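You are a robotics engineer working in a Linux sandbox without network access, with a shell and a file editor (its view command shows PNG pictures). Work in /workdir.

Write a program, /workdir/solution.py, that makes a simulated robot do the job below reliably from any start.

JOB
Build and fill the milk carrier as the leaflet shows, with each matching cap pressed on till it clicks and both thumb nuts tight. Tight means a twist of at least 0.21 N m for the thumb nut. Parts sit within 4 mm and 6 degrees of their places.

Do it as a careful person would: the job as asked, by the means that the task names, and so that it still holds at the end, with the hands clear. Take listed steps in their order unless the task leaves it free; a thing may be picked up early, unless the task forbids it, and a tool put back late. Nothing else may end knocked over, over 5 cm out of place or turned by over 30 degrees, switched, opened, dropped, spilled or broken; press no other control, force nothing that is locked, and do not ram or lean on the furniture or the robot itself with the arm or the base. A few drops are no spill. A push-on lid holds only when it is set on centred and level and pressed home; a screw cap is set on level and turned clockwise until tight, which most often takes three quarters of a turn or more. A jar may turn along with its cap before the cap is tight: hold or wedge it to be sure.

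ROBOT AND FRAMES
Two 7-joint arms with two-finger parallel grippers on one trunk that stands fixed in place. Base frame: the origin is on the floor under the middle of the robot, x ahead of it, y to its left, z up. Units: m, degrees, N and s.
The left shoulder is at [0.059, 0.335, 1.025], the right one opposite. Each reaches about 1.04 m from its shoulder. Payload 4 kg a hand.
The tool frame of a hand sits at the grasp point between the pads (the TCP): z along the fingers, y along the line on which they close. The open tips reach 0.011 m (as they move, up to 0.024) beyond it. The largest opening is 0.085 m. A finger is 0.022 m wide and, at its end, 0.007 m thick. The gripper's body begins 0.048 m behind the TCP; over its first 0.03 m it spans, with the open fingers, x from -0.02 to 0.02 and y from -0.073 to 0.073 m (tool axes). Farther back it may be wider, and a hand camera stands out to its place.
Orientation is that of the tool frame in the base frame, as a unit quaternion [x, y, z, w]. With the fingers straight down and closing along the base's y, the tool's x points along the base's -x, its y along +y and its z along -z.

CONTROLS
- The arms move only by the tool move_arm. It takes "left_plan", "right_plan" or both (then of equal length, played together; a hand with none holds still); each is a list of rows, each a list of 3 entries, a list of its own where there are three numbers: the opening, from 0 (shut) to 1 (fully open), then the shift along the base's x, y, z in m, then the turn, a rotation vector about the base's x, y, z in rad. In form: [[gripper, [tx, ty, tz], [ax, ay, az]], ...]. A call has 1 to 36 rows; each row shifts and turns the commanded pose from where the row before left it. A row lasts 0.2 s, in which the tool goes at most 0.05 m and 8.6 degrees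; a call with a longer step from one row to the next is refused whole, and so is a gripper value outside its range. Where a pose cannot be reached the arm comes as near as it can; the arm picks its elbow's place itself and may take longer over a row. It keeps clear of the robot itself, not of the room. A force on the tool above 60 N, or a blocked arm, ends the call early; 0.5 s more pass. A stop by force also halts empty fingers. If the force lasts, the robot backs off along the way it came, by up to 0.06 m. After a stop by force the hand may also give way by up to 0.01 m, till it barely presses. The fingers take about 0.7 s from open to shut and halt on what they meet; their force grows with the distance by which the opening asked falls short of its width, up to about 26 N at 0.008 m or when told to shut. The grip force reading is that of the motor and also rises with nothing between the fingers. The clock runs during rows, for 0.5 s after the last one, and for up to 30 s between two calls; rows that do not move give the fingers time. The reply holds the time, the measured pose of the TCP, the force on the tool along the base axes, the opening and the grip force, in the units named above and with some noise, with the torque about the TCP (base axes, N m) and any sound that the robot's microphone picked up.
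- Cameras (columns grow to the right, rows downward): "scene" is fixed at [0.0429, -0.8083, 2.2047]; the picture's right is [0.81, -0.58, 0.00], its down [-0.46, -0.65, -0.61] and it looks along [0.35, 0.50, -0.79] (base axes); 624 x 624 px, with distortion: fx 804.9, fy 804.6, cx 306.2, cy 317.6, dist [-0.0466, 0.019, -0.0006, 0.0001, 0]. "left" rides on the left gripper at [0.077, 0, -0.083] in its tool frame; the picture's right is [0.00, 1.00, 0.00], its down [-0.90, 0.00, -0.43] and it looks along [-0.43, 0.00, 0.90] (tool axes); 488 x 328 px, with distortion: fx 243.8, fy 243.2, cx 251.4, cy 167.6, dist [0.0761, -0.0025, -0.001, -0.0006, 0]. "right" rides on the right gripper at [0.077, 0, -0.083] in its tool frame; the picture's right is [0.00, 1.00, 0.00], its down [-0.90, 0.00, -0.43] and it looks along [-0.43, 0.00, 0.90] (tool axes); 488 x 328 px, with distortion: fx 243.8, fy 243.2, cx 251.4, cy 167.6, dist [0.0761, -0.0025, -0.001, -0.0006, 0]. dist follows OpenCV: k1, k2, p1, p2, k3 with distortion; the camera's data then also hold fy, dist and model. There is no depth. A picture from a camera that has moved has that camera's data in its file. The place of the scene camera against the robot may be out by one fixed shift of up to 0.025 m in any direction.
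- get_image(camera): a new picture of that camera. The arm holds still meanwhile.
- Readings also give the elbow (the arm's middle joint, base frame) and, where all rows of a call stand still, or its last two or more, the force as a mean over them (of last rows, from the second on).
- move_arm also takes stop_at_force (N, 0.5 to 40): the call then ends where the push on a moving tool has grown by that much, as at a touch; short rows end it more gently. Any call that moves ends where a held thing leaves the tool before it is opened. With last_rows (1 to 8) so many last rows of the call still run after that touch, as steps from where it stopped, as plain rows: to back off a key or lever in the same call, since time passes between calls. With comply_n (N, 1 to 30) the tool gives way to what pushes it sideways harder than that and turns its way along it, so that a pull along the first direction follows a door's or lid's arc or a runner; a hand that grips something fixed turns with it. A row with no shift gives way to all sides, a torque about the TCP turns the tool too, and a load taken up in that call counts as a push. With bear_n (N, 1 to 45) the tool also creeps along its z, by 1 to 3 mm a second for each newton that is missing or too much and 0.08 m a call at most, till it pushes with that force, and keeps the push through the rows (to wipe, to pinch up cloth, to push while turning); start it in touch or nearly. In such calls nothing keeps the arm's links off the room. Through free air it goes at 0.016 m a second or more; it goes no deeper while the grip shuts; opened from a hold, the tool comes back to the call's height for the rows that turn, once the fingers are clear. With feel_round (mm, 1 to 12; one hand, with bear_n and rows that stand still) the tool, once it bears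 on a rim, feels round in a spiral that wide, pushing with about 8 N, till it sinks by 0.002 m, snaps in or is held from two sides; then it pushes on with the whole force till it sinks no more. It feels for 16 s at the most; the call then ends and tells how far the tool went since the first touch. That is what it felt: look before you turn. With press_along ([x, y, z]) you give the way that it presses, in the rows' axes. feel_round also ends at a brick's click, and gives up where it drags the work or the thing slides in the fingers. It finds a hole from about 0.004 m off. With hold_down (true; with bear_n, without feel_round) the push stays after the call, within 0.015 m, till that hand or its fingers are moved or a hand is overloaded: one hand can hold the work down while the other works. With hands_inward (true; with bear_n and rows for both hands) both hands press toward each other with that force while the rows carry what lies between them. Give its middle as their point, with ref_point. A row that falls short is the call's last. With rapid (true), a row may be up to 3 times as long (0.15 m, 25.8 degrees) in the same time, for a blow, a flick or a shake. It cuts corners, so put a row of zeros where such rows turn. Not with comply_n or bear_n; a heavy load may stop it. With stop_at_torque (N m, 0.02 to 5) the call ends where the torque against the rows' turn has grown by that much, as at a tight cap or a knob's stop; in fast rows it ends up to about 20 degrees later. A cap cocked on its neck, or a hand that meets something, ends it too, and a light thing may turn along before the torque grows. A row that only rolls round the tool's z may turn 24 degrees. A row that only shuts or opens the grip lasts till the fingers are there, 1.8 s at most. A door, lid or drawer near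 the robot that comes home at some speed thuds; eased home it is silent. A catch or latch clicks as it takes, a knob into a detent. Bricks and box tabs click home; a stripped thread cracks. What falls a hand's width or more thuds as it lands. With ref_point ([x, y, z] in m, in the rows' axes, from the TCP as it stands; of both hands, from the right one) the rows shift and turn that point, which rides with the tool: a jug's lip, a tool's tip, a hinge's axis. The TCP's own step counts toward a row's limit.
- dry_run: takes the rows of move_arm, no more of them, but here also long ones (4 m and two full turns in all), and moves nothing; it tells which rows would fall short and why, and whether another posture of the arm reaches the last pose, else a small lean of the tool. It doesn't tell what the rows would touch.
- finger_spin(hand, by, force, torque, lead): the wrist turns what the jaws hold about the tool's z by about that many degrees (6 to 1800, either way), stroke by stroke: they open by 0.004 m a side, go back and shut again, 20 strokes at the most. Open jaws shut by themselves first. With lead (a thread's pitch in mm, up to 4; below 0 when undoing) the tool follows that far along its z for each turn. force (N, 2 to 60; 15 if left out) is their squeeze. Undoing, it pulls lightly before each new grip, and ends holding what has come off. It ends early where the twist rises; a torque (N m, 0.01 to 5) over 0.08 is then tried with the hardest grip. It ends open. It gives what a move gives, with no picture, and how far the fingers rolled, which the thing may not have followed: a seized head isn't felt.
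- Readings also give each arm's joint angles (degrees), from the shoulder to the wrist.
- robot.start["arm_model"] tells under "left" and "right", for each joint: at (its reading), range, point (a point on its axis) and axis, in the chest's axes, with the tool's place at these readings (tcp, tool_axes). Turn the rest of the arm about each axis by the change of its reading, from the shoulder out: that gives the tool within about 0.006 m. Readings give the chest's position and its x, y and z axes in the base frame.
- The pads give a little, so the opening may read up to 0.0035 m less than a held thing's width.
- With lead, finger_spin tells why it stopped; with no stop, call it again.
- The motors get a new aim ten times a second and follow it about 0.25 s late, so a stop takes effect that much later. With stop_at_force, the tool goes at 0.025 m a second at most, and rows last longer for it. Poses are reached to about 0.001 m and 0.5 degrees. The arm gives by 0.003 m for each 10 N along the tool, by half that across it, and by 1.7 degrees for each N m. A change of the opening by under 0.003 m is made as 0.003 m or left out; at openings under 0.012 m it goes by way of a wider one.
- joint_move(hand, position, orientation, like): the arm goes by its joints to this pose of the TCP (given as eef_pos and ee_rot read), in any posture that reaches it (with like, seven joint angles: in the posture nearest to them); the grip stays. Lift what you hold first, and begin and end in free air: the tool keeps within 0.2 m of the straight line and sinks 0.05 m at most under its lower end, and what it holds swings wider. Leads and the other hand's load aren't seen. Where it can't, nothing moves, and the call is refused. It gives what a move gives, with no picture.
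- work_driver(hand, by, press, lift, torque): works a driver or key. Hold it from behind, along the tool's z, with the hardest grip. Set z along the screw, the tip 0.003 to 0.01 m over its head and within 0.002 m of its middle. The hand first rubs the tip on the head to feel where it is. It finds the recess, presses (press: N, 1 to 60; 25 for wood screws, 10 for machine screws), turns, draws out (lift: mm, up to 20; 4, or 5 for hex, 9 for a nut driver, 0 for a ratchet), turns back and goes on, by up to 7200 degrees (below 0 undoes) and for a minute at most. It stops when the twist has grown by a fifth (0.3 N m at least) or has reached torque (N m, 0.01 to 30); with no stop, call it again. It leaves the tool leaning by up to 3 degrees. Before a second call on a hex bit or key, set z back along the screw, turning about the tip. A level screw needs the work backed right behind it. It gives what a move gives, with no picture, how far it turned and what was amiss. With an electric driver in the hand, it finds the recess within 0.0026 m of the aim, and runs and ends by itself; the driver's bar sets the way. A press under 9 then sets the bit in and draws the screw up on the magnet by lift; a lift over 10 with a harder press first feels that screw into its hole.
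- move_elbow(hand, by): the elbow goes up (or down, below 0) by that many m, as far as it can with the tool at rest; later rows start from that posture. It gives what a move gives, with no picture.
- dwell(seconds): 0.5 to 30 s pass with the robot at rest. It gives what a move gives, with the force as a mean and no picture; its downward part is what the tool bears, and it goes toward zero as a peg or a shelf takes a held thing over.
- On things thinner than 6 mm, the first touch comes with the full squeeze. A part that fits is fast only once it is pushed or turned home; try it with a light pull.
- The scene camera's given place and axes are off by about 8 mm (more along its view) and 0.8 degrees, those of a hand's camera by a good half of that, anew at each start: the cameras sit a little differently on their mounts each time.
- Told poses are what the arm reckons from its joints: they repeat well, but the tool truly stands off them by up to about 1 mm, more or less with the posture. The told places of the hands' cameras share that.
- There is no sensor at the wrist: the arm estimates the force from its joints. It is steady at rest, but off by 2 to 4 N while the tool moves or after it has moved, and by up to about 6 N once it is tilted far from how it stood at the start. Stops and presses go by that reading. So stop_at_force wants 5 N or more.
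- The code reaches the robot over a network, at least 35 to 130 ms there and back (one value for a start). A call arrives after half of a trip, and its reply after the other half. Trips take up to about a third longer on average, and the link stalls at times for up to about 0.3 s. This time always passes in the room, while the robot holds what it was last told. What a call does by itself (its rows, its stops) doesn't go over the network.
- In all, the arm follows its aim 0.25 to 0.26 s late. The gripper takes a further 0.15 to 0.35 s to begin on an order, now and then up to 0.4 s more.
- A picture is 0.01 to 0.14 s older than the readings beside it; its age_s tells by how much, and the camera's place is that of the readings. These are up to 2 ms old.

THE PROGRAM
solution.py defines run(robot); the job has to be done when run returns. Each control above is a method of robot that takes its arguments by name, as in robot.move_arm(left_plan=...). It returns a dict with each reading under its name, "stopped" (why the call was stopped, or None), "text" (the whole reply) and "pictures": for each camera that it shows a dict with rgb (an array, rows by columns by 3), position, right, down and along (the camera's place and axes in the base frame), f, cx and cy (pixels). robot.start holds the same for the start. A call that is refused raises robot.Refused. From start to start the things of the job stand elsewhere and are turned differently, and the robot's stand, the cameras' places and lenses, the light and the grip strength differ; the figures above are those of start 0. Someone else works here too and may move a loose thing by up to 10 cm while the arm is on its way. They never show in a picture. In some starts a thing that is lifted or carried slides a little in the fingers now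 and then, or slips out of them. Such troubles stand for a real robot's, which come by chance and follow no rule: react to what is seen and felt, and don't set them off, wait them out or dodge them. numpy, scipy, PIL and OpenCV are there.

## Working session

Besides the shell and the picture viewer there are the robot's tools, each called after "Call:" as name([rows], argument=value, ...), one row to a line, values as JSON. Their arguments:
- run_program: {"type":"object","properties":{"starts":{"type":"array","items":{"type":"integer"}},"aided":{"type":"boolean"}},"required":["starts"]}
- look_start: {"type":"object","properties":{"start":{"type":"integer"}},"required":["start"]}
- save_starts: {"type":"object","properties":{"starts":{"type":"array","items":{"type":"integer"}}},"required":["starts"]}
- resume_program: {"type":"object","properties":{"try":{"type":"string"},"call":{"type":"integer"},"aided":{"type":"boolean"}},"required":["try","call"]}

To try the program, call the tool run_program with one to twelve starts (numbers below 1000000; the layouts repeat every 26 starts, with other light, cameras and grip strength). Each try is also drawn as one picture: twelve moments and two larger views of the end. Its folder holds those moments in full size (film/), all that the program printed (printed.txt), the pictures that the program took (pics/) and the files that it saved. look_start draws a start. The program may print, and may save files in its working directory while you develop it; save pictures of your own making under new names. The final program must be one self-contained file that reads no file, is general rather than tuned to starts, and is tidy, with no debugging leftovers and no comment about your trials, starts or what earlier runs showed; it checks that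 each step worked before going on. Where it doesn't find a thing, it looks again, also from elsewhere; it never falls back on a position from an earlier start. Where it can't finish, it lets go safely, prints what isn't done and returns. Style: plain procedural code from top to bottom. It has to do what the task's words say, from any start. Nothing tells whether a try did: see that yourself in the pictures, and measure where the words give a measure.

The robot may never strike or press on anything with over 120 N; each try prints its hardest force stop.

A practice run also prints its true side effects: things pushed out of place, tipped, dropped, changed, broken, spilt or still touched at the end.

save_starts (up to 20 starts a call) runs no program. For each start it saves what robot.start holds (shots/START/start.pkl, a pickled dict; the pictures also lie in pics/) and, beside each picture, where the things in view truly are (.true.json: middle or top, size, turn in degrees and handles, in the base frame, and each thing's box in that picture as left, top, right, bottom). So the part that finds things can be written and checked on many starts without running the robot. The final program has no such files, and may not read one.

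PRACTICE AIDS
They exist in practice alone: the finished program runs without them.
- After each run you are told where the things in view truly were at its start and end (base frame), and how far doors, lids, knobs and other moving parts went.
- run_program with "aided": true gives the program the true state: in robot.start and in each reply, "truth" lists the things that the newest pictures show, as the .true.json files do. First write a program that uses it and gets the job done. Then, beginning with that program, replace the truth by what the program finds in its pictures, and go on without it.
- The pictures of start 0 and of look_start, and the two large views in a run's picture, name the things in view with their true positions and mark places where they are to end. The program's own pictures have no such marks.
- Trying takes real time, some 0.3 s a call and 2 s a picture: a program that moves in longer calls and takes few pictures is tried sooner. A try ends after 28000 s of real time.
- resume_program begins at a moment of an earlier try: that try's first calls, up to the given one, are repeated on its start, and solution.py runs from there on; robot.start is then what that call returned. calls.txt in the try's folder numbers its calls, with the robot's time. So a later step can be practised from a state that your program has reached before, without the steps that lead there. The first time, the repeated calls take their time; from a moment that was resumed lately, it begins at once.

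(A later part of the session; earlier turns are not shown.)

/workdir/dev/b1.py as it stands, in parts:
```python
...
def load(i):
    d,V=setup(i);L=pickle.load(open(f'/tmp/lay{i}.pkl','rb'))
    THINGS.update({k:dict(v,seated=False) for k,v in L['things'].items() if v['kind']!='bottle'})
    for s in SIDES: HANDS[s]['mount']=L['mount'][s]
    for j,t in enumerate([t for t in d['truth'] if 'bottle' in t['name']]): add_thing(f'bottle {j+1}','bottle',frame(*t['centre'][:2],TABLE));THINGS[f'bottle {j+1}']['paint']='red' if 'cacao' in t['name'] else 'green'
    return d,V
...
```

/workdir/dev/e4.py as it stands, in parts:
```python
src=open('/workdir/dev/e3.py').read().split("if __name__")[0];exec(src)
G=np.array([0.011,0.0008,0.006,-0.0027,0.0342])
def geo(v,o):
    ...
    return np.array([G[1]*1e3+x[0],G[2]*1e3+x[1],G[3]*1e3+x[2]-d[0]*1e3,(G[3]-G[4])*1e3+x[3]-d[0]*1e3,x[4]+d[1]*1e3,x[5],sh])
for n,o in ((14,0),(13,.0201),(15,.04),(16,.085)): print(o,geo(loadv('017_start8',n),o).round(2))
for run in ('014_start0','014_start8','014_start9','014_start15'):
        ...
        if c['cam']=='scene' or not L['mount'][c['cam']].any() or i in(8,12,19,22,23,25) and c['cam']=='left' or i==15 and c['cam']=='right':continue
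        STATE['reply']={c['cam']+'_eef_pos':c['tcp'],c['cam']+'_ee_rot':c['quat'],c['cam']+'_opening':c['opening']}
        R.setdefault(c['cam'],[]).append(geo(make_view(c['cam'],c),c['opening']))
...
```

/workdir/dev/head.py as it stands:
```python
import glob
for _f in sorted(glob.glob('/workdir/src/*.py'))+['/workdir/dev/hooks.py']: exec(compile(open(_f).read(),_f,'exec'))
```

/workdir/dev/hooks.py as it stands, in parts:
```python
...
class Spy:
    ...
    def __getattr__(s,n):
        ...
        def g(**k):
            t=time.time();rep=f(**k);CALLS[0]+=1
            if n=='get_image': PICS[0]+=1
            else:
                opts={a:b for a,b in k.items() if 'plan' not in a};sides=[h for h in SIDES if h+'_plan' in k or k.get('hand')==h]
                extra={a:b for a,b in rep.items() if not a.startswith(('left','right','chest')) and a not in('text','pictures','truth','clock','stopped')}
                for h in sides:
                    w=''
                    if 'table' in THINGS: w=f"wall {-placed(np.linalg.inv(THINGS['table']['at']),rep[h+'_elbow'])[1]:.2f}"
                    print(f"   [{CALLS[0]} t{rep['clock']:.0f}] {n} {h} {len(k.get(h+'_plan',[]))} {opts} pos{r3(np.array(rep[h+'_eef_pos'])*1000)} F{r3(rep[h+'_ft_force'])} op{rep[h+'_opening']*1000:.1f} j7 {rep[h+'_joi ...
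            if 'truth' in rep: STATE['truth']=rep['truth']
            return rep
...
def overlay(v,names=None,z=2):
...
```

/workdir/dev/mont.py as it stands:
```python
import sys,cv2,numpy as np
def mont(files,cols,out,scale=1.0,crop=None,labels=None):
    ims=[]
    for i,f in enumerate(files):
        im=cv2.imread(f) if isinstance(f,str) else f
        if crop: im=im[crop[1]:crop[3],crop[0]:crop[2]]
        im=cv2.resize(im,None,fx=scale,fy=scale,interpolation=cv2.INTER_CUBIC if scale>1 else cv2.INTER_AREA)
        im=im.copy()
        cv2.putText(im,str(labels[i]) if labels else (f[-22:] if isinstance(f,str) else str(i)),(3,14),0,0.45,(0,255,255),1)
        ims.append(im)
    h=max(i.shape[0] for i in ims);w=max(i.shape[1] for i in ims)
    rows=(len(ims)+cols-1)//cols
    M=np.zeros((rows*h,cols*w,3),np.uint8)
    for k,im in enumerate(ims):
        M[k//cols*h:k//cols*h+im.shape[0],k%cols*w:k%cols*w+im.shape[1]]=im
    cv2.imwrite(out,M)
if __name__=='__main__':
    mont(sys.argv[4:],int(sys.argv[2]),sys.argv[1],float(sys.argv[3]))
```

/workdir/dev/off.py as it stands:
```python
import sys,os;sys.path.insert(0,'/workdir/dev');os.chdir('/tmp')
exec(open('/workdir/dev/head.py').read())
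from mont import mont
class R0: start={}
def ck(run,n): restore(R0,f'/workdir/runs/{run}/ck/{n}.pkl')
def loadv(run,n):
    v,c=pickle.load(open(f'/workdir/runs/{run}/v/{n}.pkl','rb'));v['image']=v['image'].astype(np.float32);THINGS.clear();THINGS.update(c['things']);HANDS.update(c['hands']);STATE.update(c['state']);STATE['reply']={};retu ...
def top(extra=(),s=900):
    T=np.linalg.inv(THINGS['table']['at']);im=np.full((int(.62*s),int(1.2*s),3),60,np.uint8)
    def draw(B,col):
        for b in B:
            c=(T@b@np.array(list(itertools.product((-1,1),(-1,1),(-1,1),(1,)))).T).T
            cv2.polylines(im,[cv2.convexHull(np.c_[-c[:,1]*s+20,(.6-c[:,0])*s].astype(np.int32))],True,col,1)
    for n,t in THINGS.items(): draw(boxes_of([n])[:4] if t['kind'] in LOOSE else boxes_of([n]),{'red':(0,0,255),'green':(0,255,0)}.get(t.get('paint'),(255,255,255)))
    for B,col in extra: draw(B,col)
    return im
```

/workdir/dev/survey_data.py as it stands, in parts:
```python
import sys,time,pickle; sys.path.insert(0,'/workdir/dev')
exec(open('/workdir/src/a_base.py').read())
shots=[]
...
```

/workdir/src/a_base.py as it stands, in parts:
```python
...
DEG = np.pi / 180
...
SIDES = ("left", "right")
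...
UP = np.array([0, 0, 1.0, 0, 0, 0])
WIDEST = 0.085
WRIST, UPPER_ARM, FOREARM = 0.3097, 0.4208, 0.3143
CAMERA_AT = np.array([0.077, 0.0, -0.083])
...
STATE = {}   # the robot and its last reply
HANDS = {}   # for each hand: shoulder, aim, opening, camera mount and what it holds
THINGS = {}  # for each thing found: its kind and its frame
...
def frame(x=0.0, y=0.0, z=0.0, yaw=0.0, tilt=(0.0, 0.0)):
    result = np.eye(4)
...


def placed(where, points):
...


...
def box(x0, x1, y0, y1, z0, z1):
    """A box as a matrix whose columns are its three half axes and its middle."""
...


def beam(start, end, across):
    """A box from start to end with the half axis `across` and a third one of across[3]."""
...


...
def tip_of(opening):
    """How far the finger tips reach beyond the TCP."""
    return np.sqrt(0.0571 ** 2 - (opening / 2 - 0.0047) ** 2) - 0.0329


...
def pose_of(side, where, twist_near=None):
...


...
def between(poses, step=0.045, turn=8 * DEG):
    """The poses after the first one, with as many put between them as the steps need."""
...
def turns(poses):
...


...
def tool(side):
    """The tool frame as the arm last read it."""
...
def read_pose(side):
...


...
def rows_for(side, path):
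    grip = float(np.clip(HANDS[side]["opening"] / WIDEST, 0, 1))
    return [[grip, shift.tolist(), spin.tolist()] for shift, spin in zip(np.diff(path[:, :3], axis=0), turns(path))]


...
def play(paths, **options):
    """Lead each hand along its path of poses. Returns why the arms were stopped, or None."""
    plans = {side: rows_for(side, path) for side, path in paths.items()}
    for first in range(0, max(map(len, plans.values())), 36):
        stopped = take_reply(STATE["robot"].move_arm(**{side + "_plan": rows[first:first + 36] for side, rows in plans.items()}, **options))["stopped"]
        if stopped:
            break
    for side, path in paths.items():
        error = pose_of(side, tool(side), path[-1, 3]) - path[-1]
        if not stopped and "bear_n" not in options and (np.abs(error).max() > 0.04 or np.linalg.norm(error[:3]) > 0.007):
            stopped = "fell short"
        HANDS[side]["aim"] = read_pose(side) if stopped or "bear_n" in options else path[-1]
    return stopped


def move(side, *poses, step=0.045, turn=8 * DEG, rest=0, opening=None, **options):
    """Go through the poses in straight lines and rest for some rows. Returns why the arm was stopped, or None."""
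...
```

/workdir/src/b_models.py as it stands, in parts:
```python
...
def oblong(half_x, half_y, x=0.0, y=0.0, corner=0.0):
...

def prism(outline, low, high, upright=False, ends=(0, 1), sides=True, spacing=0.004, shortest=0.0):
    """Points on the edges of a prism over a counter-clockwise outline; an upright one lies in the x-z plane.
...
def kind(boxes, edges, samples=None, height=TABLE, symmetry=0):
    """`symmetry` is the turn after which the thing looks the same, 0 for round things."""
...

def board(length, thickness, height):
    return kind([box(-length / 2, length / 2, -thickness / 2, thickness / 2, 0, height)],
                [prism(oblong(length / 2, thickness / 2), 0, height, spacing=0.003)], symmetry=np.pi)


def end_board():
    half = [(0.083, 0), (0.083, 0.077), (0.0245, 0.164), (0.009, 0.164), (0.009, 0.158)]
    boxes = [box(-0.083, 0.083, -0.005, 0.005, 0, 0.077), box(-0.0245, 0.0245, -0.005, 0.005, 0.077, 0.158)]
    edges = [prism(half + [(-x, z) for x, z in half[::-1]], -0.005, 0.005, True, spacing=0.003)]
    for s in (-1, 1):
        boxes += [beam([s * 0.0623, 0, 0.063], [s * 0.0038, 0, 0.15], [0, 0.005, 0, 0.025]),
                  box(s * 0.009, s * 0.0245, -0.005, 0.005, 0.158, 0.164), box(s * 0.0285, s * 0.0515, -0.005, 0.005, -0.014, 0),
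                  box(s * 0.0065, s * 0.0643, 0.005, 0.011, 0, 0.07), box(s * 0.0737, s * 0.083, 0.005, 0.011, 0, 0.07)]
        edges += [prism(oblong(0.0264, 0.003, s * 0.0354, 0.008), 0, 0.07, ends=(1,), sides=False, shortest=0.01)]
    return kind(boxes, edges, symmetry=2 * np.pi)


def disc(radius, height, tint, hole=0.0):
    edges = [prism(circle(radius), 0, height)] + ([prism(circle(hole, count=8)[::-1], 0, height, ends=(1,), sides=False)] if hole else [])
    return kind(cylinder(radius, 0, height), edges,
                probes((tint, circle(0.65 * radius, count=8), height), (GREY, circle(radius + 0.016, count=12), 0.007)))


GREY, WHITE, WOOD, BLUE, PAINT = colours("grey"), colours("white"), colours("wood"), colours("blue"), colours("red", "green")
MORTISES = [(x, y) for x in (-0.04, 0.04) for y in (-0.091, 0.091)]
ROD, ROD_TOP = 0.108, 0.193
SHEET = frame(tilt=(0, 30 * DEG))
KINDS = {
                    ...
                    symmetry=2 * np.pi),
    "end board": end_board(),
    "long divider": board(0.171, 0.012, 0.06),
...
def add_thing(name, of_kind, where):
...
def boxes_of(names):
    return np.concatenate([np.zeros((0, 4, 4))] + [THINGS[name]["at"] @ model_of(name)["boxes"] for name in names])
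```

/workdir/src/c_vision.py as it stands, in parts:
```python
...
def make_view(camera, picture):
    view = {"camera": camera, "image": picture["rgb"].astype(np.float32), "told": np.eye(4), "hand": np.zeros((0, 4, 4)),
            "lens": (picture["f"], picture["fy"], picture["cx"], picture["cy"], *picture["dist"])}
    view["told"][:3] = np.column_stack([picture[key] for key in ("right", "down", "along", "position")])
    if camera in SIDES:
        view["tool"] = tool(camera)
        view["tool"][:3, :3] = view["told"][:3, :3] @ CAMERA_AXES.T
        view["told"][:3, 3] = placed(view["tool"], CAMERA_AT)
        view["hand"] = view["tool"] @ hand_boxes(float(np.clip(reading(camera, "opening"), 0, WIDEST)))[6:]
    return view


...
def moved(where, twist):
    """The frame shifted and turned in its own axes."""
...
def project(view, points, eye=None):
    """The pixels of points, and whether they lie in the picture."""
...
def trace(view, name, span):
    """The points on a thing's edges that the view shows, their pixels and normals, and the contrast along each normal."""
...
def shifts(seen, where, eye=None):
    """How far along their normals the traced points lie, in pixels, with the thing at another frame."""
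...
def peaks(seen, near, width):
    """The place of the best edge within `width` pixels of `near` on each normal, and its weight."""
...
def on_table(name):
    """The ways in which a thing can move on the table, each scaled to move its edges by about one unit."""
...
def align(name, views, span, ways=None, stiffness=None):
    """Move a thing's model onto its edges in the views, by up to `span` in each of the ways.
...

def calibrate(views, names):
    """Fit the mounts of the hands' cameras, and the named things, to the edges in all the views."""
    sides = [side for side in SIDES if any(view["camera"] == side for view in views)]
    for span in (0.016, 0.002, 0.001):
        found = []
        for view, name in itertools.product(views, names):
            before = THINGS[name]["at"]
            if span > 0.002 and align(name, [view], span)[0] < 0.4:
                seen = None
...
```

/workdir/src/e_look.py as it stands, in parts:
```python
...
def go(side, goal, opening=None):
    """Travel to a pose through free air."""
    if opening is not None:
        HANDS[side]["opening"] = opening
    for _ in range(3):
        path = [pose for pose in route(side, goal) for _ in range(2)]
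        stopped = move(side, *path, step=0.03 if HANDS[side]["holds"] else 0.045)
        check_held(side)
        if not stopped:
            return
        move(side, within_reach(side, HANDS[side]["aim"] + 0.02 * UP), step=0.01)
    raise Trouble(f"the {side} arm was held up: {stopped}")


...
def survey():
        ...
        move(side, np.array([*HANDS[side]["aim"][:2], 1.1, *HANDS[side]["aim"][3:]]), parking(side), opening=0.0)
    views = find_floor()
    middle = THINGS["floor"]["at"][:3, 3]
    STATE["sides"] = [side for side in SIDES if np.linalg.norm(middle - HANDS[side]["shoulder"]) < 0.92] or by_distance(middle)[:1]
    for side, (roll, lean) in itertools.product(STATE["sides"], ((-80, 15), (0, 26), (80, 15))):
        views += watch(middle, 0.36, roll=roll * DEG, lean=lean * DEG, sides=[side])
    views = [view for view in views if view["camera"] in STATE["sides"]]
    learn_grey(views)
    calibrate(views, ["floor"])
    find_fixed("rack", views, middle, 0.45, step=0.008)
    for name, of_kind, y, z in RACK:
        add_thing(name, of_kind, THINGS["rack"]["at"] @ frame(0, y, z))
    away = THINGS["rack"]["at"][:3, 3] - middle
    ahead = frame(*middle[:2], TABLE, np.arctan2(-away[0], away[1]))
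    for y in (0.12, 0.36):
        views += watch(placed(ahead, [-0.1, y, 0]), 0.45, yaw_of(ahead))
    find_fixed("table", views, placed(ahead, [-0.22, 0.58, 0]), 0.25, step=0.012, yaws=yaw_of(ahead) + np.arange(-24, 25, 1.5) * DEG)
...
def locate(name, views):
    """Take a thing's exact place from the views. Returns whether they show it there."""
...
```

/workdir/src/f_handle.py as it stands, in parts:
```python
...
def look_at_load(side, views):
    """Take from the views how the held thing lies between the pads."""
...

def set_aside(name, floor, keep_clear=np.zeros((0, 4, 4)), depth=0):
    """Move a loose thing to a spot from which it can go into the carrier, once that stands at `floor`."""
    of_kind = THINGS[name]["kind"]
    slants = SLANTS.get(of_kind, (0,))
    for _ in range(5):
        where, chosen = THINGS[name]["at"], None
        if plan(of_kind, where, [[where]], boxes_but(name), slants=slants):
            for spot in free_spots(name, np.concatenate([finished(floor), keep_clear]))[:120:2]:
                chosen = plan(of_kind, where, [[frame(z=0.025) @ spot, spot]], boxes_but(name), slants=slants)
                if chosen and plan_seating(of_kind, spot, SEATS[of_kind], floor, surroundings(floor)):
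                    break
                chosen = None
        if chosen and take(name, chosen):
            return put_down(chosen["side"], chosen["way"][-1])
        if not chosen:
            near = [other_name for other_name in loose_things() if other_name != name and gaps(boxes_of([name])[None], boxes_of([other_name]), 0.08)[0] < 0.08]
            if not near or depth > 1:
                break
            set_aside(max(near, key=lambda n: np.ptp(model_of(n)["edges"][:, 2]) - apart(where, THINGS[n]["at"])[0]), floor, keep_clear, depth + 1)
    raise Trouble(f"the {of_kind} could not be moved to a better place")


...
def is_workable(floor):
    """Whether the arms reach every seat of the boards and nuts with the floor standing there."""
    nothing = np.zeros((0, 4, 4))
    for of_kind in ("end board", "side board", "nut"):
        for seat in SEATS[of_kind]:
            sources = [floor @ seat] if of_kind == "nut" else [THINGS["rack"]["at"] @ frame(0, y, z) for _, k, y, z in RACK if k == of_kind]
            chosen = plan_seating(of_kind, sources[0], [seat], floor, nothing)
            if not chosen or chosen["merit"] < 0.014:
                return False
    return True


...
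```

```bash
cd /workdir; export OMP_NUM_THREADS=1; ls shots | wc -l; cat > dev/e5.py <<'E'
src=open('/workdir/dev/e4.py').read().split("for n,o in")[0];exec(src.replace("exec(src)","exec(src.replace('[b],0.008','[b],0.016'))"))
G=np.array([0.011,0.00085,0.00605,-0.0023,0.0342])
import glob
A=[];loadv('017_start8',14)
for f in sorted(glob.glob('/workdir/shots/*/start.pkl')):
    st=pickle.load(open(f,'rb'));STATE['reply']=st
    for s in SIDES:
        HANDS[s]['mount']=np.zeros(6);v=make_view(s,st['pictures'][s]);A.append(geo(v,st[s+'_opening']))
A=np.array(A);print(A[:,[2,3,4,6]].round(1).tolist());print(len(A),np.median(A,0).round(2),np.mean(A,0).round(2),np.std(A,0).round(2))
E
python dev/e5.py
```

```text
26
[[1.6, -33.2, 11.7, 0.2], [1.8, -32.5, -0.3, 0.5], [-15.0, -49.0, 3.0, 0.5], [-1.5, -35.8, -0.3, 0.8], [8.3, -26.0, -2.8, 0.3], [1.0, -33.2, 5.7, 0.5], [6.6, -28.0, 2.5, 0.5], [-3.8, -38.9, 2.8, 0.5], [-5.0, -38.2, -5.8, 0.3], [-5.9, -39.9, -3.2, 0.8], [-3.5, -37.5, -4.4, 0.4], [2.5, -32.3, -2.7, 0.5], [-2.7, -36.2, -1.4, 0.8], [9.0, -25.7, 2.3, 0.3], [-3.7, -38.2, -0.3, 0.6], [-8.0, -42.8, -4.6, 0.5], [-0.4, -35.0, 4.0, 0.7], [-5.7, -39.2, 1.0, 0.6], [8.6, -25.7, -3.2, 0.5], [4.1, -30.0, 4.5, 0.3], [-8.4, -43.0, 2.7, 0.5], [3.7, -30.8, -0.1, 0.4], [-2.3, -36.6, -0.1, 0.8], [2.9, -30.4, -0.5, 0.5], [-7.1, -40.9, -1.1, 0.7], [5.3, -28.5, 5.9, 0.5], [4.0, -30.2, 0.2, 0.4], [1.7, -32.0, -0.2, 0.5], [-3.6, -37.8, -0.0, 0.6], [5.9, -27.9, -1.6, 0.5], [-5.5, -39.9, 1.9, 0.7], [6.1, -29.0, -7.4, 0.5], [-2.8, -36.5, -3.2, 0.8], [4.2, -29.8, 8.7, 0.3], [8.8, -25.7, 3.7, 0.3], [2.6, -31.6, -2.6, 0.7], [3.3, -30.9, -2.7, 0.5], [10.7, -23.4, 10.5, 0.4], [1.0, -33.2, -4.8, 0.5], [5.0, -29.1, 0.5, 0.5], [-3.7, -37.8, 5.7, 0.6], [-2.7, -36.4, 1.4, 0.6], [3.9, -30.0, 4.3, 1.0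], [2.6, -31.6, -2.9, 0.5], [-0.8, -35.3, 1.6, 0.5], [5.0, -29.1, -2.7, 0.5], [-4.4, -38.0, 3.3, 0.2], [-6.0, -41.0, -8.5, 0.4], [-5.8, -40.7, -1.6, 0.5], [-1.9, -35.3, 2.8, 0.5], [-4.0, -38.2, -2.9, 0.4], [0.8, -33.4, 4.6, 0.6]]
52 [  0.86   6.04   0.87 -33.32  -0.11   0.01   0.5 ] [  0.88   6.06   0.13 -34.06   0.45   0.01   0.52] [0.2  0.2  5.32 5.31 4.12 0.09 0.15]
```

```bash
cd /workdir; export OMP_NUM_THREADS=1; python - <<'E'
import re
p='src/c_vision.py';s=open(p).read()
i=s.index('def calibrate(')
s=s[:i]+'''def calibrate(views):
    """Fit the mounts of the hands' cameras to the edges of the floor and of the shut pads."""
    blends = []
    for side in SIDES:
        own = [view for view in views if view["camera"] == side]
        blends += [dict(view, image=np.mean([each["image"] for each in own], axis=0), hand=NOTHING) for view in own[:1]]
    for floor_span, pad_span in ((0.016, None), (0.002, 0.012), (0.002, 0.002), (0.001, 0.001)):
        floor, found = THINGS["floor"]["at"], []
        for view in views:
            if align("floor", [view], floor_span)[0] > 0.4:
                found.append((None, trace(view, "floor", 0.001)))
            THINGS["floor"]["at"] = floor
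        for view in blends if pad_span else ():
            add_thing("pads", "pads", view["tool"] @ PADS)
            align("pads", [view], pad_span, np.eye(6)[:2])
            found.append((view["tool"] @ PADS, trace(view, "pads", 0.001)))
            del THINGS["pads"]
        found = [(where, seen, *peaks(seen, np.zeros(len(seen["points"])), 1.5)) for where, seen in found if seen]

        def misfit(values):
            at, mount = moved(floor, values[12:] @ on_table("floor")), dict(zip(SIDES, values[:12].reshape(2, 6)))
            errors = [(shifts(seen, at if where is None else where, moved(seen["view"]["told"], mount[seen["view"]["camera"]])) - place) * weight
                      for where, seen, place, weight in found]
            return np.concatenate(errors + [values * ([100, 100, 100, 50, 50, 50] * 2 + [10] * 3)])

        values = np.concatenate([HANDS[side]["mount"] for side in SIDES] + [np.zeros(3)])
        values = least_squares(misfit, values, loss="soft_l1", f_scale=0.3, x_scale=1e-3, max_nfev=25).x
        THINGS["floor"]["at"] = moved(floor, values[12:] @ on_table("floor"))
        for side, mount in zip(SIDES, values[:12].reshape(2, 6)):
            HANDS[side]["mount"] = mount
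'''
s=s.replace('"hand": np.zeros((0, 4, 4))','"hand": NOTHING')
open(p,'w').write(s)
p='src/b_models.py';s=open(p).read()
s=s.replace('''GREY, WHITE,''','''def pad_strips():
    """The light strips on the sides of the shut pads, with x toward the wrist and z toward the camera."""
    edges = np.vstack([prism(oblong(0.0174, 0.00256, -0.0068, s * 0.00331), 0, 0.011, ends=(1,), sides=False, spacing=0.0015) for s in (-1, 1)])
    edges[:, 9:] = 0, 0, -1, 1, 1
    return kind([box(-0.024, 0.01, -0.005, 0.005, 0, 0.001)], [edges], symmetry=np.pi)


GREY, WHITE,''',1)
s=s.replace('SHEET = frame(tilt=(0, 30 * DEG))','SHEET, PADS = frame(tilt=(0, 30 * DEG)), frame(tilt=(0, 90 * DEG))')
s=s.replace('''    "end board": end_board(),''','''    "pads": pad_strips(),
    "end board": end_board(),''')
s=s.replace('np.concatenate([np.zeros((0, 4, 4))] + [THINGS','np.concatenate([NOTHING] + [THINGS')
open(p,'w').write(s)
p='src/a_base.py';s=open(p).read()
s=s.replace('WIDEST = 0.085\n','NOTHING = np.zeros((0, 4, 4))\nWIDEST = 0.085\n')
s=s.replace('''    grip = float(np.clip(HANDS[side]["opening"] / WIDEST, 0, 1))
    return [[grip, shift.tolist(), spin.tolist()] for shift, spin in zip(np.diff(path[:, :3], axis=0), turns(path))]''','''    """The arm takes rows to four decimals, so they are rounded in such a way that the errors don't add up."""
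    grip = float(np.clip(HANDS[side]["opening"] / WIDEST, 0, 1))
    sums = np.hstack([path[:, :3], np.cumsum(np.vstack([np.zeros(3), turns(path)]), axis=0)])
    return [[grip, row[:3], row[3:]] for row in np.diff(sums.round(4), axis=0).round(4).tolist()]''')
s=s.replace('return np.sqrt(0.0571 ** 2 - (opening / 2 - 0.0047) ** 2) - 0.0329','return np.sqrt(0.0602 ** 2 - (opening / 2 - 0.0047) ** 2) - 0.0358')
open(p,'w').write(s)
p='src/e_look.py';s=open(p).read()
s=s.replace('calibrate(views, ["floor"])','calibrate(views)')
open(p,'w').write(s)
p='src/f_handle.py';s=open(p).read()
s=s.replace('keep_clear=np.zeros((0, 4, 4))','keep_clear=NOTHING').replace('    nothing = np.zeros((0, 4, 4))\n','').replace('floor, nothing)','floor, NOTHING)')
open(p,'w').write(s)
E
cat > dev/e6.py <<'E'
exec(open('/workdir/dev/off.py').read())
import json
print([round(tip_of(o)*1000,1) for o in (0,.02,.04,.085)])
for run,i in (('014_start0',0),('014_start8',8),('014_start9',9),('014_start15',15)):
    V=[]
    for n in range(1,9):
        v=loadv(run,n)
        if HANDS['left']['mount'].any() or HANDS['right']['mount'].any(): break
        V.append(v)
    V=[v for v in V if v['camera'] in STATE['sides']];old={s:HANDS[s]['mount'] for s in SIDES};f0=THINGS['floor']['at']
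    loadv(run,n-1);t=time.process_time();calibrate(V)
    tr=[t for t in json.load(open(f'/workdir/shots/{i}/pics/000_scene.true.json'))['things'] if 'floor' in t['name']][0]
    print(run,len(V),'%.1fs'%(time.process_time()-t),'floor err old',(f0[:2,3]-tr['centre'][:2])*1e3,'new',(THINGS['floor']['at'][:2,3]-tr['centre'][:2])*1e3,tr['centre'])
    for s in STATE['sides']:
        print('  ',s,(old[s]*1e3).round(1),(HANDS[s]['mount']*1e3).round(1))
        own=[v for v in V if v['camera']==s];b=dict(own[0],image=np.mean([v['image'] for v in own],0),hand=NOTHING)
        add_thing('pads','pads',b['tool']@PADS);S=trace(b,'pads',.001);pl,w=peaks(S,np.zeros(len(S['points'])),1.5);P=S['points'];del THINGS['pads']
        yy=np.abs(P[:,1]);sg=np.sign(P[:,1]);Z=0*yy
        dirs=[np.c_[Z,sg*(yy<yy.min()+1e-5),Z],np.c_[Z,sg*(yy>yy.max()-1e-5),Z],np.c_[-1.*(P[:,0]<P[:,0].min()+1e-5),Z,Z],np.c_[-1.*(P[:,0]>P[:,0].max()-1e-5),Z,Z],np.c_[Z,Z+1,Z]]
        M=np.array([shifts(dict(S,points=P+1e-3*dv),b['tool']@PADS) for dv in dirs]).T
        print('     pads a b tip base y',np.linalg.lstsq(M*w[:,None],pl*w,rcond=None)[0].round(2))
        f=THINGS['floor']['at']
        for v in own:
            sh=align('floor',[v],.002)[0];print('     ',round(sh,2),fr(np.linalg.inv(f)@THINGS['floor']['at']));THINGS['floor']['at']=f
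E
python dev/e6.py
```

```text
[np.float64(24.2), np.float64(24.2), np.float64(22.4), np.float64(11.1)]
014_start0 7 2.7s floor err old [ 0.3871 -0.0042] new [ 0.3525 -0.0416] [0.697, 0.019, 0.844]
   left [-3.7  1.8 -1.7 -4.8 -0.5  4.2] [ -5.8  -0.9  -1.5 -11.4   4.7   1. ]
     pads a b tip base y [-0.01 -0.03 -0.3   0.07  0.  ]
      0.99 [-0.0, -0.3, 0.0] rot[0.0, 0.0, 0.1]
      1.0 [0.0, -0.6, 0.0] rot[0.0, 0.0, -0.1]
      1.0 [0.1, 0.1, 0.0] rot[0.0, 0.0, 0.0]
      1.0 [-0.1, -0.2, 0.0] rot[0.0, 0.0, -0.1]
   right [ 0.5  1.4 -3.1 -3.   4.6  2.9] [ 0.5 -1.  -2.8 -8.8  4.5  0. ]
     pads a b tip base y [-0.03  0.04 -0.2  -0.04 -0.  ]
      1.0 [-0.0, 0.1, 0.0] rot[0.0, 0.0, 0.1]
      1.0 [-0.0, 0.0, 0.0] rot[0.0, 0.0, -0.0]
      1.0 [0.1, 0.1, 0.0] rot[0.0, 0.0, -0.0]
014_start8 4 1.5s floor err old [0.1965 0.2898] new [0.1881 0.289 ] [0.405, -0.589, 0.844]
   right [ -2.9   0.7  -3.9   2.   -2.5 -11.2] [-3.5 -3.5 -3.8 -8.4 -1.3  1.7]
     pads a b tip base y [ 0.    0.01 -0.11 -0.04  0.  ]
      0.99 [0.1, -0.2, -0.0] rot[0.0, 0.0, -0.0]
      1.0 [0.0, 0.1, -0.0] rot[0.0, 0.0, 0.2]
      1.0 [0.0, 0.0, -0.0] rot[0.0, 0.0, -0.0]
      1.0 [-0.1, 0.3, -0.0] rot[0.0, 0.0, -0.1]
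014_start9 7 2.6s floor err old [ 0.6125 -0.4046] new [ 0.6592 -0.4474] [0.689, -0.012, 0.844]
   left [ -0.8  -1.6   4.9  -0.7 -12.6   6. ] [-2.7 -4.6  4.9 -7.8 -8.   1.7]
     pads a b tip base y [ 0.02 -0.01 -0.11 -0.03  0.  ]
      0.99 [0.0, 0.0, 0.0] rot[0.0, 0.0, 0.1]
      1.0 [-0.4, -0.0, 0.0] rot[0.0, 0.0, 0.0]
      1.0 [0.2, 0.3, 0.0] rot[0.0, 0.0, 0.1]
      0.94 [0.3, -0.4, 0.0] rot[0.0, 0.0, -0.0]
   right [-1.   4.5 -0.8  4.2 -4.5 -0.5] [ -2.5  -1.8  -0.6 -11.2  -0.6  -3.4]
     pads a b tip base y [ 0.05  0.05  0.   -0.12 -0.  ]
      1.0 [-0.0, -0.4, 0.0] rot[0.0, 0.0, 0.2]
      1.0 [-0.1, -0.1, 0.0] rot[0.0, 0.0, -0.1]
      0.98 [-0.2, 0.7, 0.0] rot[0.0, 0.0, -0.1]
014_start15 6 1.9s floor err old [ 0.2354 -0.1531] new [ 0.1769 -0.1445] [0.624, 0.441, 0.844]
   left [-1.9  1.3  4.   5.2  3.7  5.8] [-2.  -2.5  4.4 -3.7  4.2  5.3]
     pads a b tip base y [ 0.01 -0.02 -0.05 -0.11 -0.01]
      1.0 [-0.0, 0.0, 0.0] rot[0.0, 0.0, 0.0]
      1.0 [-0.1, 0.8, 0.0] rot[0.0, 0.0, -0.0]
      1.0 [-0.1, -0.0, 0.0] rot[0.0, 0.0, 0.1]
      1.0 [-0.3, -0.3, 0.0] rot[0.0, 0.0, -0.0]
      1.0 [0.0, 0.1, 0.0] rot[0.0, 0.0, 0.0]
      0.99 [0.2, -0.0, 0.0] rot[0.0, 0.0, -0.1]
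```

```bash
cd /workdir; python - <<'E'
import pickle,numpy as np
np.set_printoptions(precision=1,suppress=True,linewidth=200)
A=[]
for i in range(26):
    L=pickle.load(open(f'/tmp/lay{i}.pkl','rb'))
    for s in('left','right'):
        if i in(8,12,19,22,23,25) and s=='left' or i==15 and s=='right':continue
        A.append(L['mount'][s]*1000)
        if i in(0,8,9,15):print(i,s,A[-1])
A=np.array(A);print(len(A),A.mean(0),A.std(0),A.std(0)/len(A)**.5);print(np.corrcoef(A.T).round(1))
E
```

```text
0 left [-3.8  2.9 -1.4 -2.1 -0.4  0.4]
0 right [ 0.8  0.6 -2.5 -4.2  3.9 -1.7]
8 right [-2.1  3.6 -3.9 -2.8  3.8 -1. ]
9 left [ -1.4  -1.4   4.7  -0.  -11.9   5.2]
9 right [-3.2  1.7 -0.5 -2.7  0.7 -0.9]
15 left [-1.8  0.4  4.1  3.2  4.1  6.4]
45 [-0.  -0.   0.  -1.3 -0.7  0.7] [2.6 3.1 5.7 5.5 5.4 4.4] [0.4 0.5 0.9 0.8 0.8 0.7]
[[ 1.  -0.2  0.1  0.1 -0.2  0.1]
 [-0.2  1.   0.   0.1  0.   0.1]
 [ 0.1  0.   1.  -0.1  0.1 -0.1]
 [ 0.1  0.1 -0.1  1.  -0.1  0.1]
 [-0.2  0.   0.1 -0.1  1.  -0.3]
 [ 0.1  0.1 -0.1  0.1 -0.3  1. ]]
```

```bash
cd /workdir; export OMP_NUM_THREADS=1; sed -i 's/oblong(0.0174, 0.00256, -0.0068, s \* 0.00331)/oblong(0.017, 0.0025, -0.0037, s * 0.00323)/' src/b_models.py; python dev/e6.py | grep -v "^      "; cat > dev/e7.py <<'E'
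exec(open('/workdir/dev/off.py').read())
ims=[]
for run,ns,n0 in (('016_start0',(30,33,35),29),('016_start8',(14,17,19),13)):
    V=[]
    for n in range(1,9):
        v=loadv(run,n)
        if HANDS['left']['mount'].any() or HANDS['right']['mount'].any(): break
        V.append(v)
    V=[v for v in V if v['camera'] in STATE['sides']];loadv(run,n-1);calibrate(V);M={s:HANDS[s]['mount'] for s in SIDES}
    def lv(n):
        v=loadv(run,n)
        for s in SIDES:HANDS[s]['mount']=M[s]
        return v
    v=lv(n0);s=v['camera'];name='end board 1';a=THINGS[name]['at'];print(align(name,[v],.003),fr(np.linalg.inv(a)@THINGS[name]['at']));ims.append(overlay(v,[name],3)[:700,480:1000])
    lv(ns[0]);g0=HANDS[s]['grip']
    for n in ns:
        v=lv(n);HANDS[s]['grip']=g0;THINGS[name]['at']=a=v['tool']@g0
        if n==ns[0]:ims.append(overlay(v,[name],3)[:760,480:1000])
        sh=look_at_load(s,[v]);print(n,round(sh,2),fr(np.linalg.inv(a)@THINGS[name]['at']))
        f=THINGS['floor']['at'];locate('floor',[v]);print('   floor',fr(THINGS['floor']['at']))
mont([cv2.resize(i[:700],(390,525)) for i in ims],4,'/tmp/m.png',1)
E
python dev/e7.py
```

```text
[np.float64(24.2), np.float64(24.2), np.float64(22.4), np.float64(11.1)]
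014_start0 7 2.1s floor err old [ 0.3871 -0.0042] new [ 0.3482 -0.0304] [0.697, 0.019, 0.844]
   left [-3.7  1.8 -1.7 -4.8 -0.5  4.2] [-5.5  1.7 -1.5 -5.1  3.7  4. ]
     pads a b tip base y [-0.01 -0.05 -0.11  0.08  0.01]
   right [ 0.5  1.4 -3.1 -3.   4.6  2.9] [ 0.6  1.5 -3.  -2.7  4.4  1.7]
     pads a b tip base y [-0.03  0.03  0.03 -0.06 -0.  ]
014_start8 4 1.1s floor err old [0.1965 0.2898] new [0.1854 0.2819] [0.405, -0.589, 0.844]
   right [ -2.9   0.7  -3.9   2.   -2.5 -11.2] [-3.7 -0.8 -3.9 -1.8 -0.8 -5.3]
     pads a b tip base y [ 0.    0.    0.08 -0.07  0.  ]
014_start9 7 3.1s floor err old [ 0.6125 -0.4046] new [ 0.6163 -0.4543] [0.689, -0.012, 0.844]
   left [ -0.8  -1.6   4.9  -0.7 -12.6   6. ] [-2.5 -2.   4.9 -1.5 -8.6  3.5]
     pads a b tip base y [ 0.02 -0.04  0.01  0.01  0.  ]
   right [-1.   4.5 -0.8  4.2 -4.5 -0.5] [-2.4  0.8 -0.6 -5.1 -1.  -2.3]
     pads a b tip base y [ 0.05  0.04  0.14 -0.14  0.  ]
014_start15 6 1.3s floor err old [ 0.2354 -0.1531] new [ 0.2122 -0.1518] [0.624, 0.441, 0.844]
   left [-1.9  1.3  4.   5.2  3.7  5.8] [-1.9  0.   4.1  2.2  3.9  5.7]
     pads a b tip base y [ 0.01 -0.03  0.16 -0.1  -0.  ]
(np.float64(0.8103448275862069), array([0.0001, 0.    , 0.0001])) [-0.9, 0.2, 0.0] rot[0.0, 0.0, -0.0]
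30 0.68 [1.8, 0.0, -0.0] rot[0.0, -0.7, -0.0]
   floor [604.2, 22.8, 756.0] rot[0.0, 0.0, 4.5]
33 0.81 [0.2, 0.0, -0.5] rot[0.0, -0.0, -0.0]
   floor [605.0, 22.9, 756.0] rot[0.0, 0.0, 4.5]
35 0.86 [0.5, 0.0, -0.3] rot[0.0, -0.1, -0.0]
   floor [604.8, 22.9, 756.0] rot[0.0, 0.0, 4.4]
(np.float64(0.8771929824561403), array([0.0001, 0.    , 0.0001])) [1.6, -0.3, 0.0] rot[0.0, 0.0, 0.1]
14 0.55 [4.2, 0.0, 0.5] rot[0.0, -1.3, 0.0]
   floor [405.4, -589.0, 756.0] rot[0.0, 0.0, -45.0]
17 0.6 [3.1, 0.0, 0.2] rot[0.0, -0.9, 0.0]
   floor [405.3, -588.7, 756.0] rot[0.0, 0.0, -45.0]
19 0.57 [2.8, 0.0, 0.1] rot[0.0, -0.8, 0.0]
   floor [405.2, -588.7, 756.0] rot[0.0, 0.0, -45.0]
```

View /tmp/m.png

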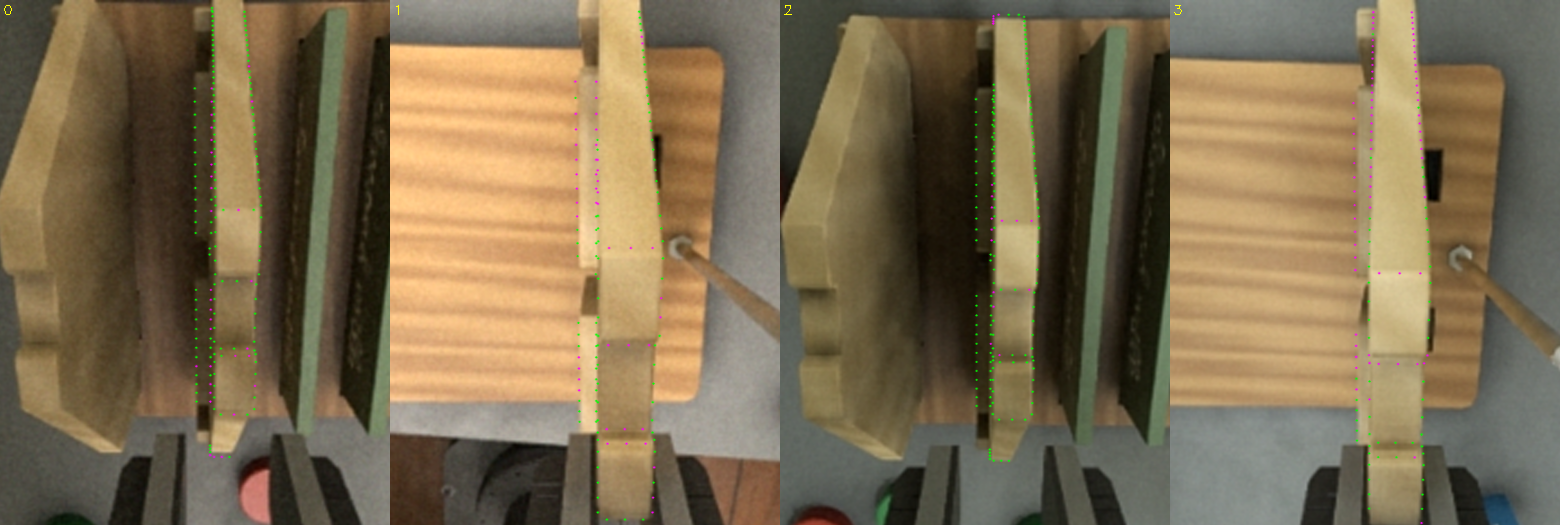

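```bash
cd /workdir; export OMP_NUM_THREADS=1; cat > dev/e8.py <<'E'
exec(open('/workdir/dev/off.py').read())
rows=[]
for run,ns,n0 in (('016_start0',(30,35),29),('016_start8',(14,19),13)):
    V=[]
    for n in range(1,9):
        v=loadv(run,n)
        if HANDS['left']['mount'].any() or HANDS['right']['mount'].any(): break
        V.append(v)
    V=[v for v in V if v['camera'] in STATE['sides']];loadv(run,n-1);calibrate(V);M={s:HANDS[s]['mount'] for s in SIDES}
    def lv(n):
        v=loadv(run,n)
        for s in SIDES:HANDS[s]['mount']=M[s]
        return v
    name='end board 1';v=lv(n0);s=v['camera'];lv(n0+1);g0=HANDS[s]['grip'];v=lv(n0);align(name,[v],.003);A=THINGS[name]['at']
    def strip(v,at,z,y0,y1):
        X,Y=np.meshgrid(np.arange(-.1,.1,.00014),np.arange(y1,y0,-.00014));P=placed(at,np.dstack([X,Y,0*X+z]))
        px=project(v,P)[0].astype(np.float32);im=cv2.remap(v['image'],px[...,0],px[...,1],cv2.INTER_CUBIC)[:,:,::-1];im=np.clip((im-20)*1.4,0,255).astype(np.uint8).copy()
        for x in ((-.0245,-.009,.009,.0245) if z>.1 else (-.083,-.0737,-.0643,-.0065,.0065,.0643,.0737,.083)):
            c=int((x+.1)/.00014);im[:10,c]=(0,255,0);im[-10:,c]=(0,255,0)
        return im
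    rows+=[strip(v,A,.164,-.007,.007),strip(v,A,.07,.002,.014)]
    v=lv(ns[1]);A=v['tool']@g0;rows+=[strip(v,A,.164,-.007,.007),strip(v,A,.07,.002,.014)]
cv2.imwrite('/tmp/m.png',np.vstack(rows))
E
python dev/e8.py
```

```text
(no output)
```

View /tmp/m.png

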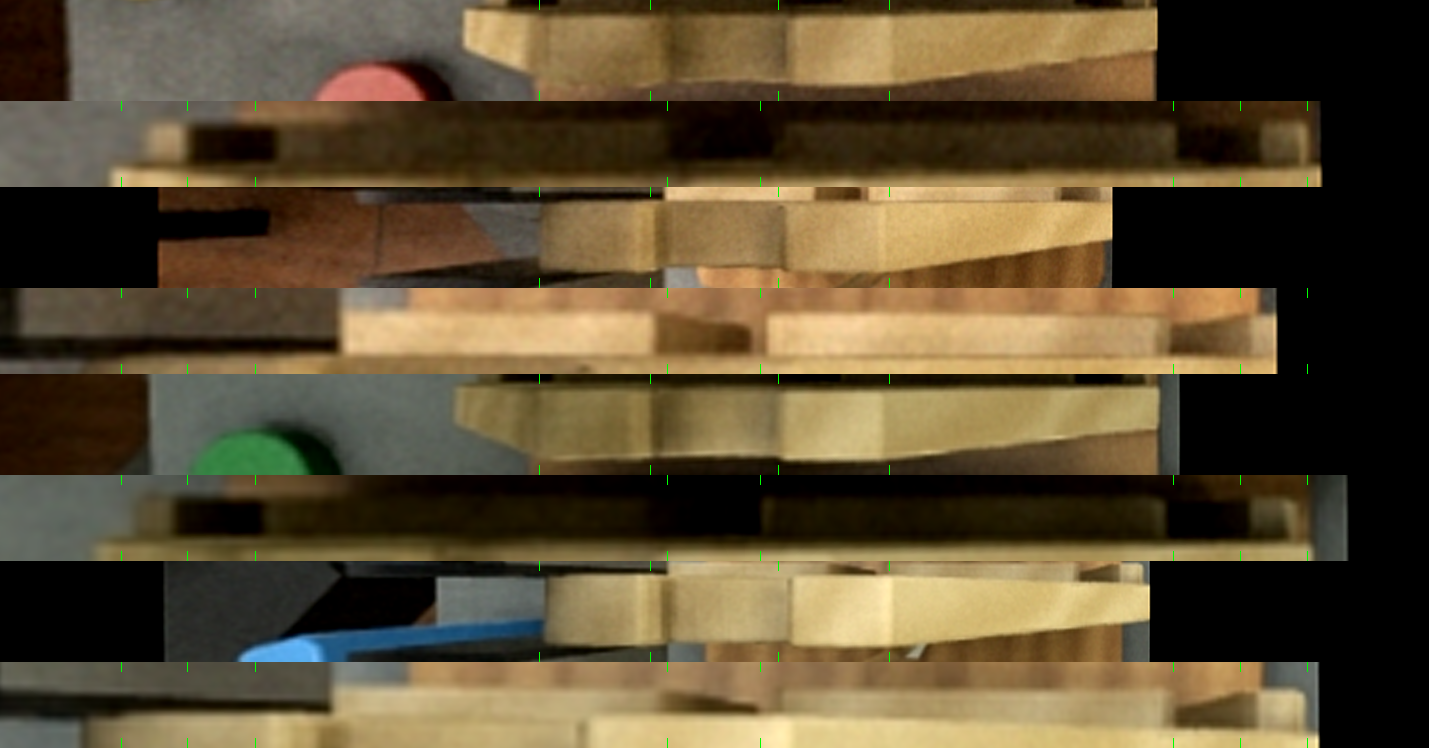

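```bash
cd /workdir; export OMP_NUM_THREADS=1; python - <<'E'
p='src/b_models.py';s=open(p).read()
i=s.index('def end_board():');j=s.index('def disc(')
s=s[:i]+'''def cross_edges(places, y0, y1, z, count):
    """Short edges across a board's top, closely sampled so that they weigh against its long ones. Each has its place and its facing."""
    return np.array([[x, y, z, 0, 1, 0, 0, 0, 1, 0.8 * facing, 0, -0.6, 1, 1e-6]
                     for x, facing in places for y in np.linspace(y0 + 0.0015, y1 - 0.0015, count)])


def board(length, thickness, height):
    return kind([box(-length / 2, length / 2, -thickness / 2, thickness / 2, 0, height)],
                [prism(oblong(length / 2, thickness / 2), 0, height),
                 cross_edges([(-length / 2, -1), (length / 2, 1)], -thickness / 2, thickness / 2, height, 6)], symmetry=np.pi)


def end_board():
    boxes = [box(-0.083, 0.083, -0.005, 0.005, 0, 0.077), box(-0.0242, 0.0242, -0.005, 0.005, 0.077, 0.158)]
    half = [(0.083, 0), (0.083, 0.077), (0.0242, 0.164)]
    edges = [prism(half + [(-x, z) for x, z in half[::-1]], -0.005, 0.005, True)]
    edges[0] = edges[0][(edges[0][:, 2] < 0.16) | (np.abs(edges[0][:, 0]) > 0.011)]
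    for s in (-1, 1):
        boxes += [beam([s * 0.0623, 0, 0.063], [s * 0.0038, 0, 0.15], [0, 0.005, 0, 0.025]),
                  box(s * 0.01, s * 0.0242, -0.005, 0.005, 0.158, 0.164), box(s * 0.0285, s * 0.0515, -0.005, 0.005, -0.014, 0),
                  box(s * 0.0075, s * 0.063, 0.005, 0.011, 0, 0.07), box(s * 0.075, s * 0.083, 0.005, 0.011, 0, 0.07)]
        edges += [prism(oblong(0.0277, 0.003, s * 0.0353, 0.008), 0, 0.07, ends=(1,), sides=False, shortest=0.01),
                  cross_edges([(s * 0.0101, -s), (s * 0.0242, s)], -0.005, 0.005, 0.164, 7),
                  cross_edges([(s * 0.0078, -s), (s * 0.0632, s), (s * 0.075, -s), (s * 0.0828, s)], 0.006, 0.011, 0.07, 3)]
    return kind(boxes, edges, symmetry=2 * np.pi)


'''+s[j:]
i=s.index('def board(length');j=s.index('def cross_edges(')
s=s[:i]+s[j:]
open(p,'w').write(s)

p='src/a_base.py';s=open(p).read()
s=s.replace('''        HANDS[side]["aim"] = read_pose(side) if stopped or "bear_n" in options else path[-1]
''','''        if stopped and "row's line" in stopped:
            line = np.vstack([path[0], between(path, 0.0002, 0.2 * DEG)])
            HANDS[side]["aim"] = line[np.argmin(np.linalg.norm((line - path[-1] - error) * [1, 1, 1, 0.03, 0.03, 0.03], axis=1))]
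        else:
            HANDS[side]["aim"] = read_pose(side) if stopped or "bear_n" in options else path[-1]
''')
open(p,'w').write(s)

p='src/e_look.py';s=open(p).read()
s=s.replace('''        if not stopped:
            return
        move(side, within''','''        if not stopped:
            if not HANDS[side]["holds"]:
                HANDS[side]["aim"] = goal + 0.3 * (pose_of(side, tool(side), goal[3]) - goal)
            return
        move(side, within''')
open(p,'w').write(s)
E
python dev/e7.py
```

```text
(np.float64(0.7068965517241379), array([0.0001, 0.0001, 0.0001])) [0.2, 0.3, 0.0] rot[0.0, 0.0, -0.1]
30 0.67 [-0.4, -0.0, 0.3] rot[-0.0, 0.1, 0.0]
   floor [604.2, 22.8, 756.0] rot[0.0, 0.0, 4.5]
33 0.73 [-0.0, -0.0, 0.1] rot[0.0, -0.0, -0.0]
   floor [605.0, 22.9, 756.0] rot[0.0, 0.0, 4.5]
35 0.83 [-0.1, -0.0, 0.0] rot[0.0, -0.0, -0.0]
   floor [604.8, 22.9, 756.0] rot[0.0, 0.0, 4.4]
(np.float64(0.7840909090909091), array([0.0001, 0.    , 0.0001])) [1.0, -0.3, 0.0] rot[0.0, 0.0, 0.1]
14 0.61 [0.7, 0.0, 0.6] rot[-0.0, 0.1, -0.0]
   floor [405.4, -589.0, 756.0] rot[0.0, 0.0, -45.0]
17 0.65 [0.5, 0.0, 0.6] rot[-0.0, 0.1, -0.0]
   floor [405.3, -588.7, 756.0] rot[0.0, 0.0, -45.0]
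19 0.65 [0.8, 0.0, 0.4] rot[-0.0, 0.0, -0.0]
   floor [405.2, -588.7, 756.0] rot[0.0, 0.0, -45.0]
```

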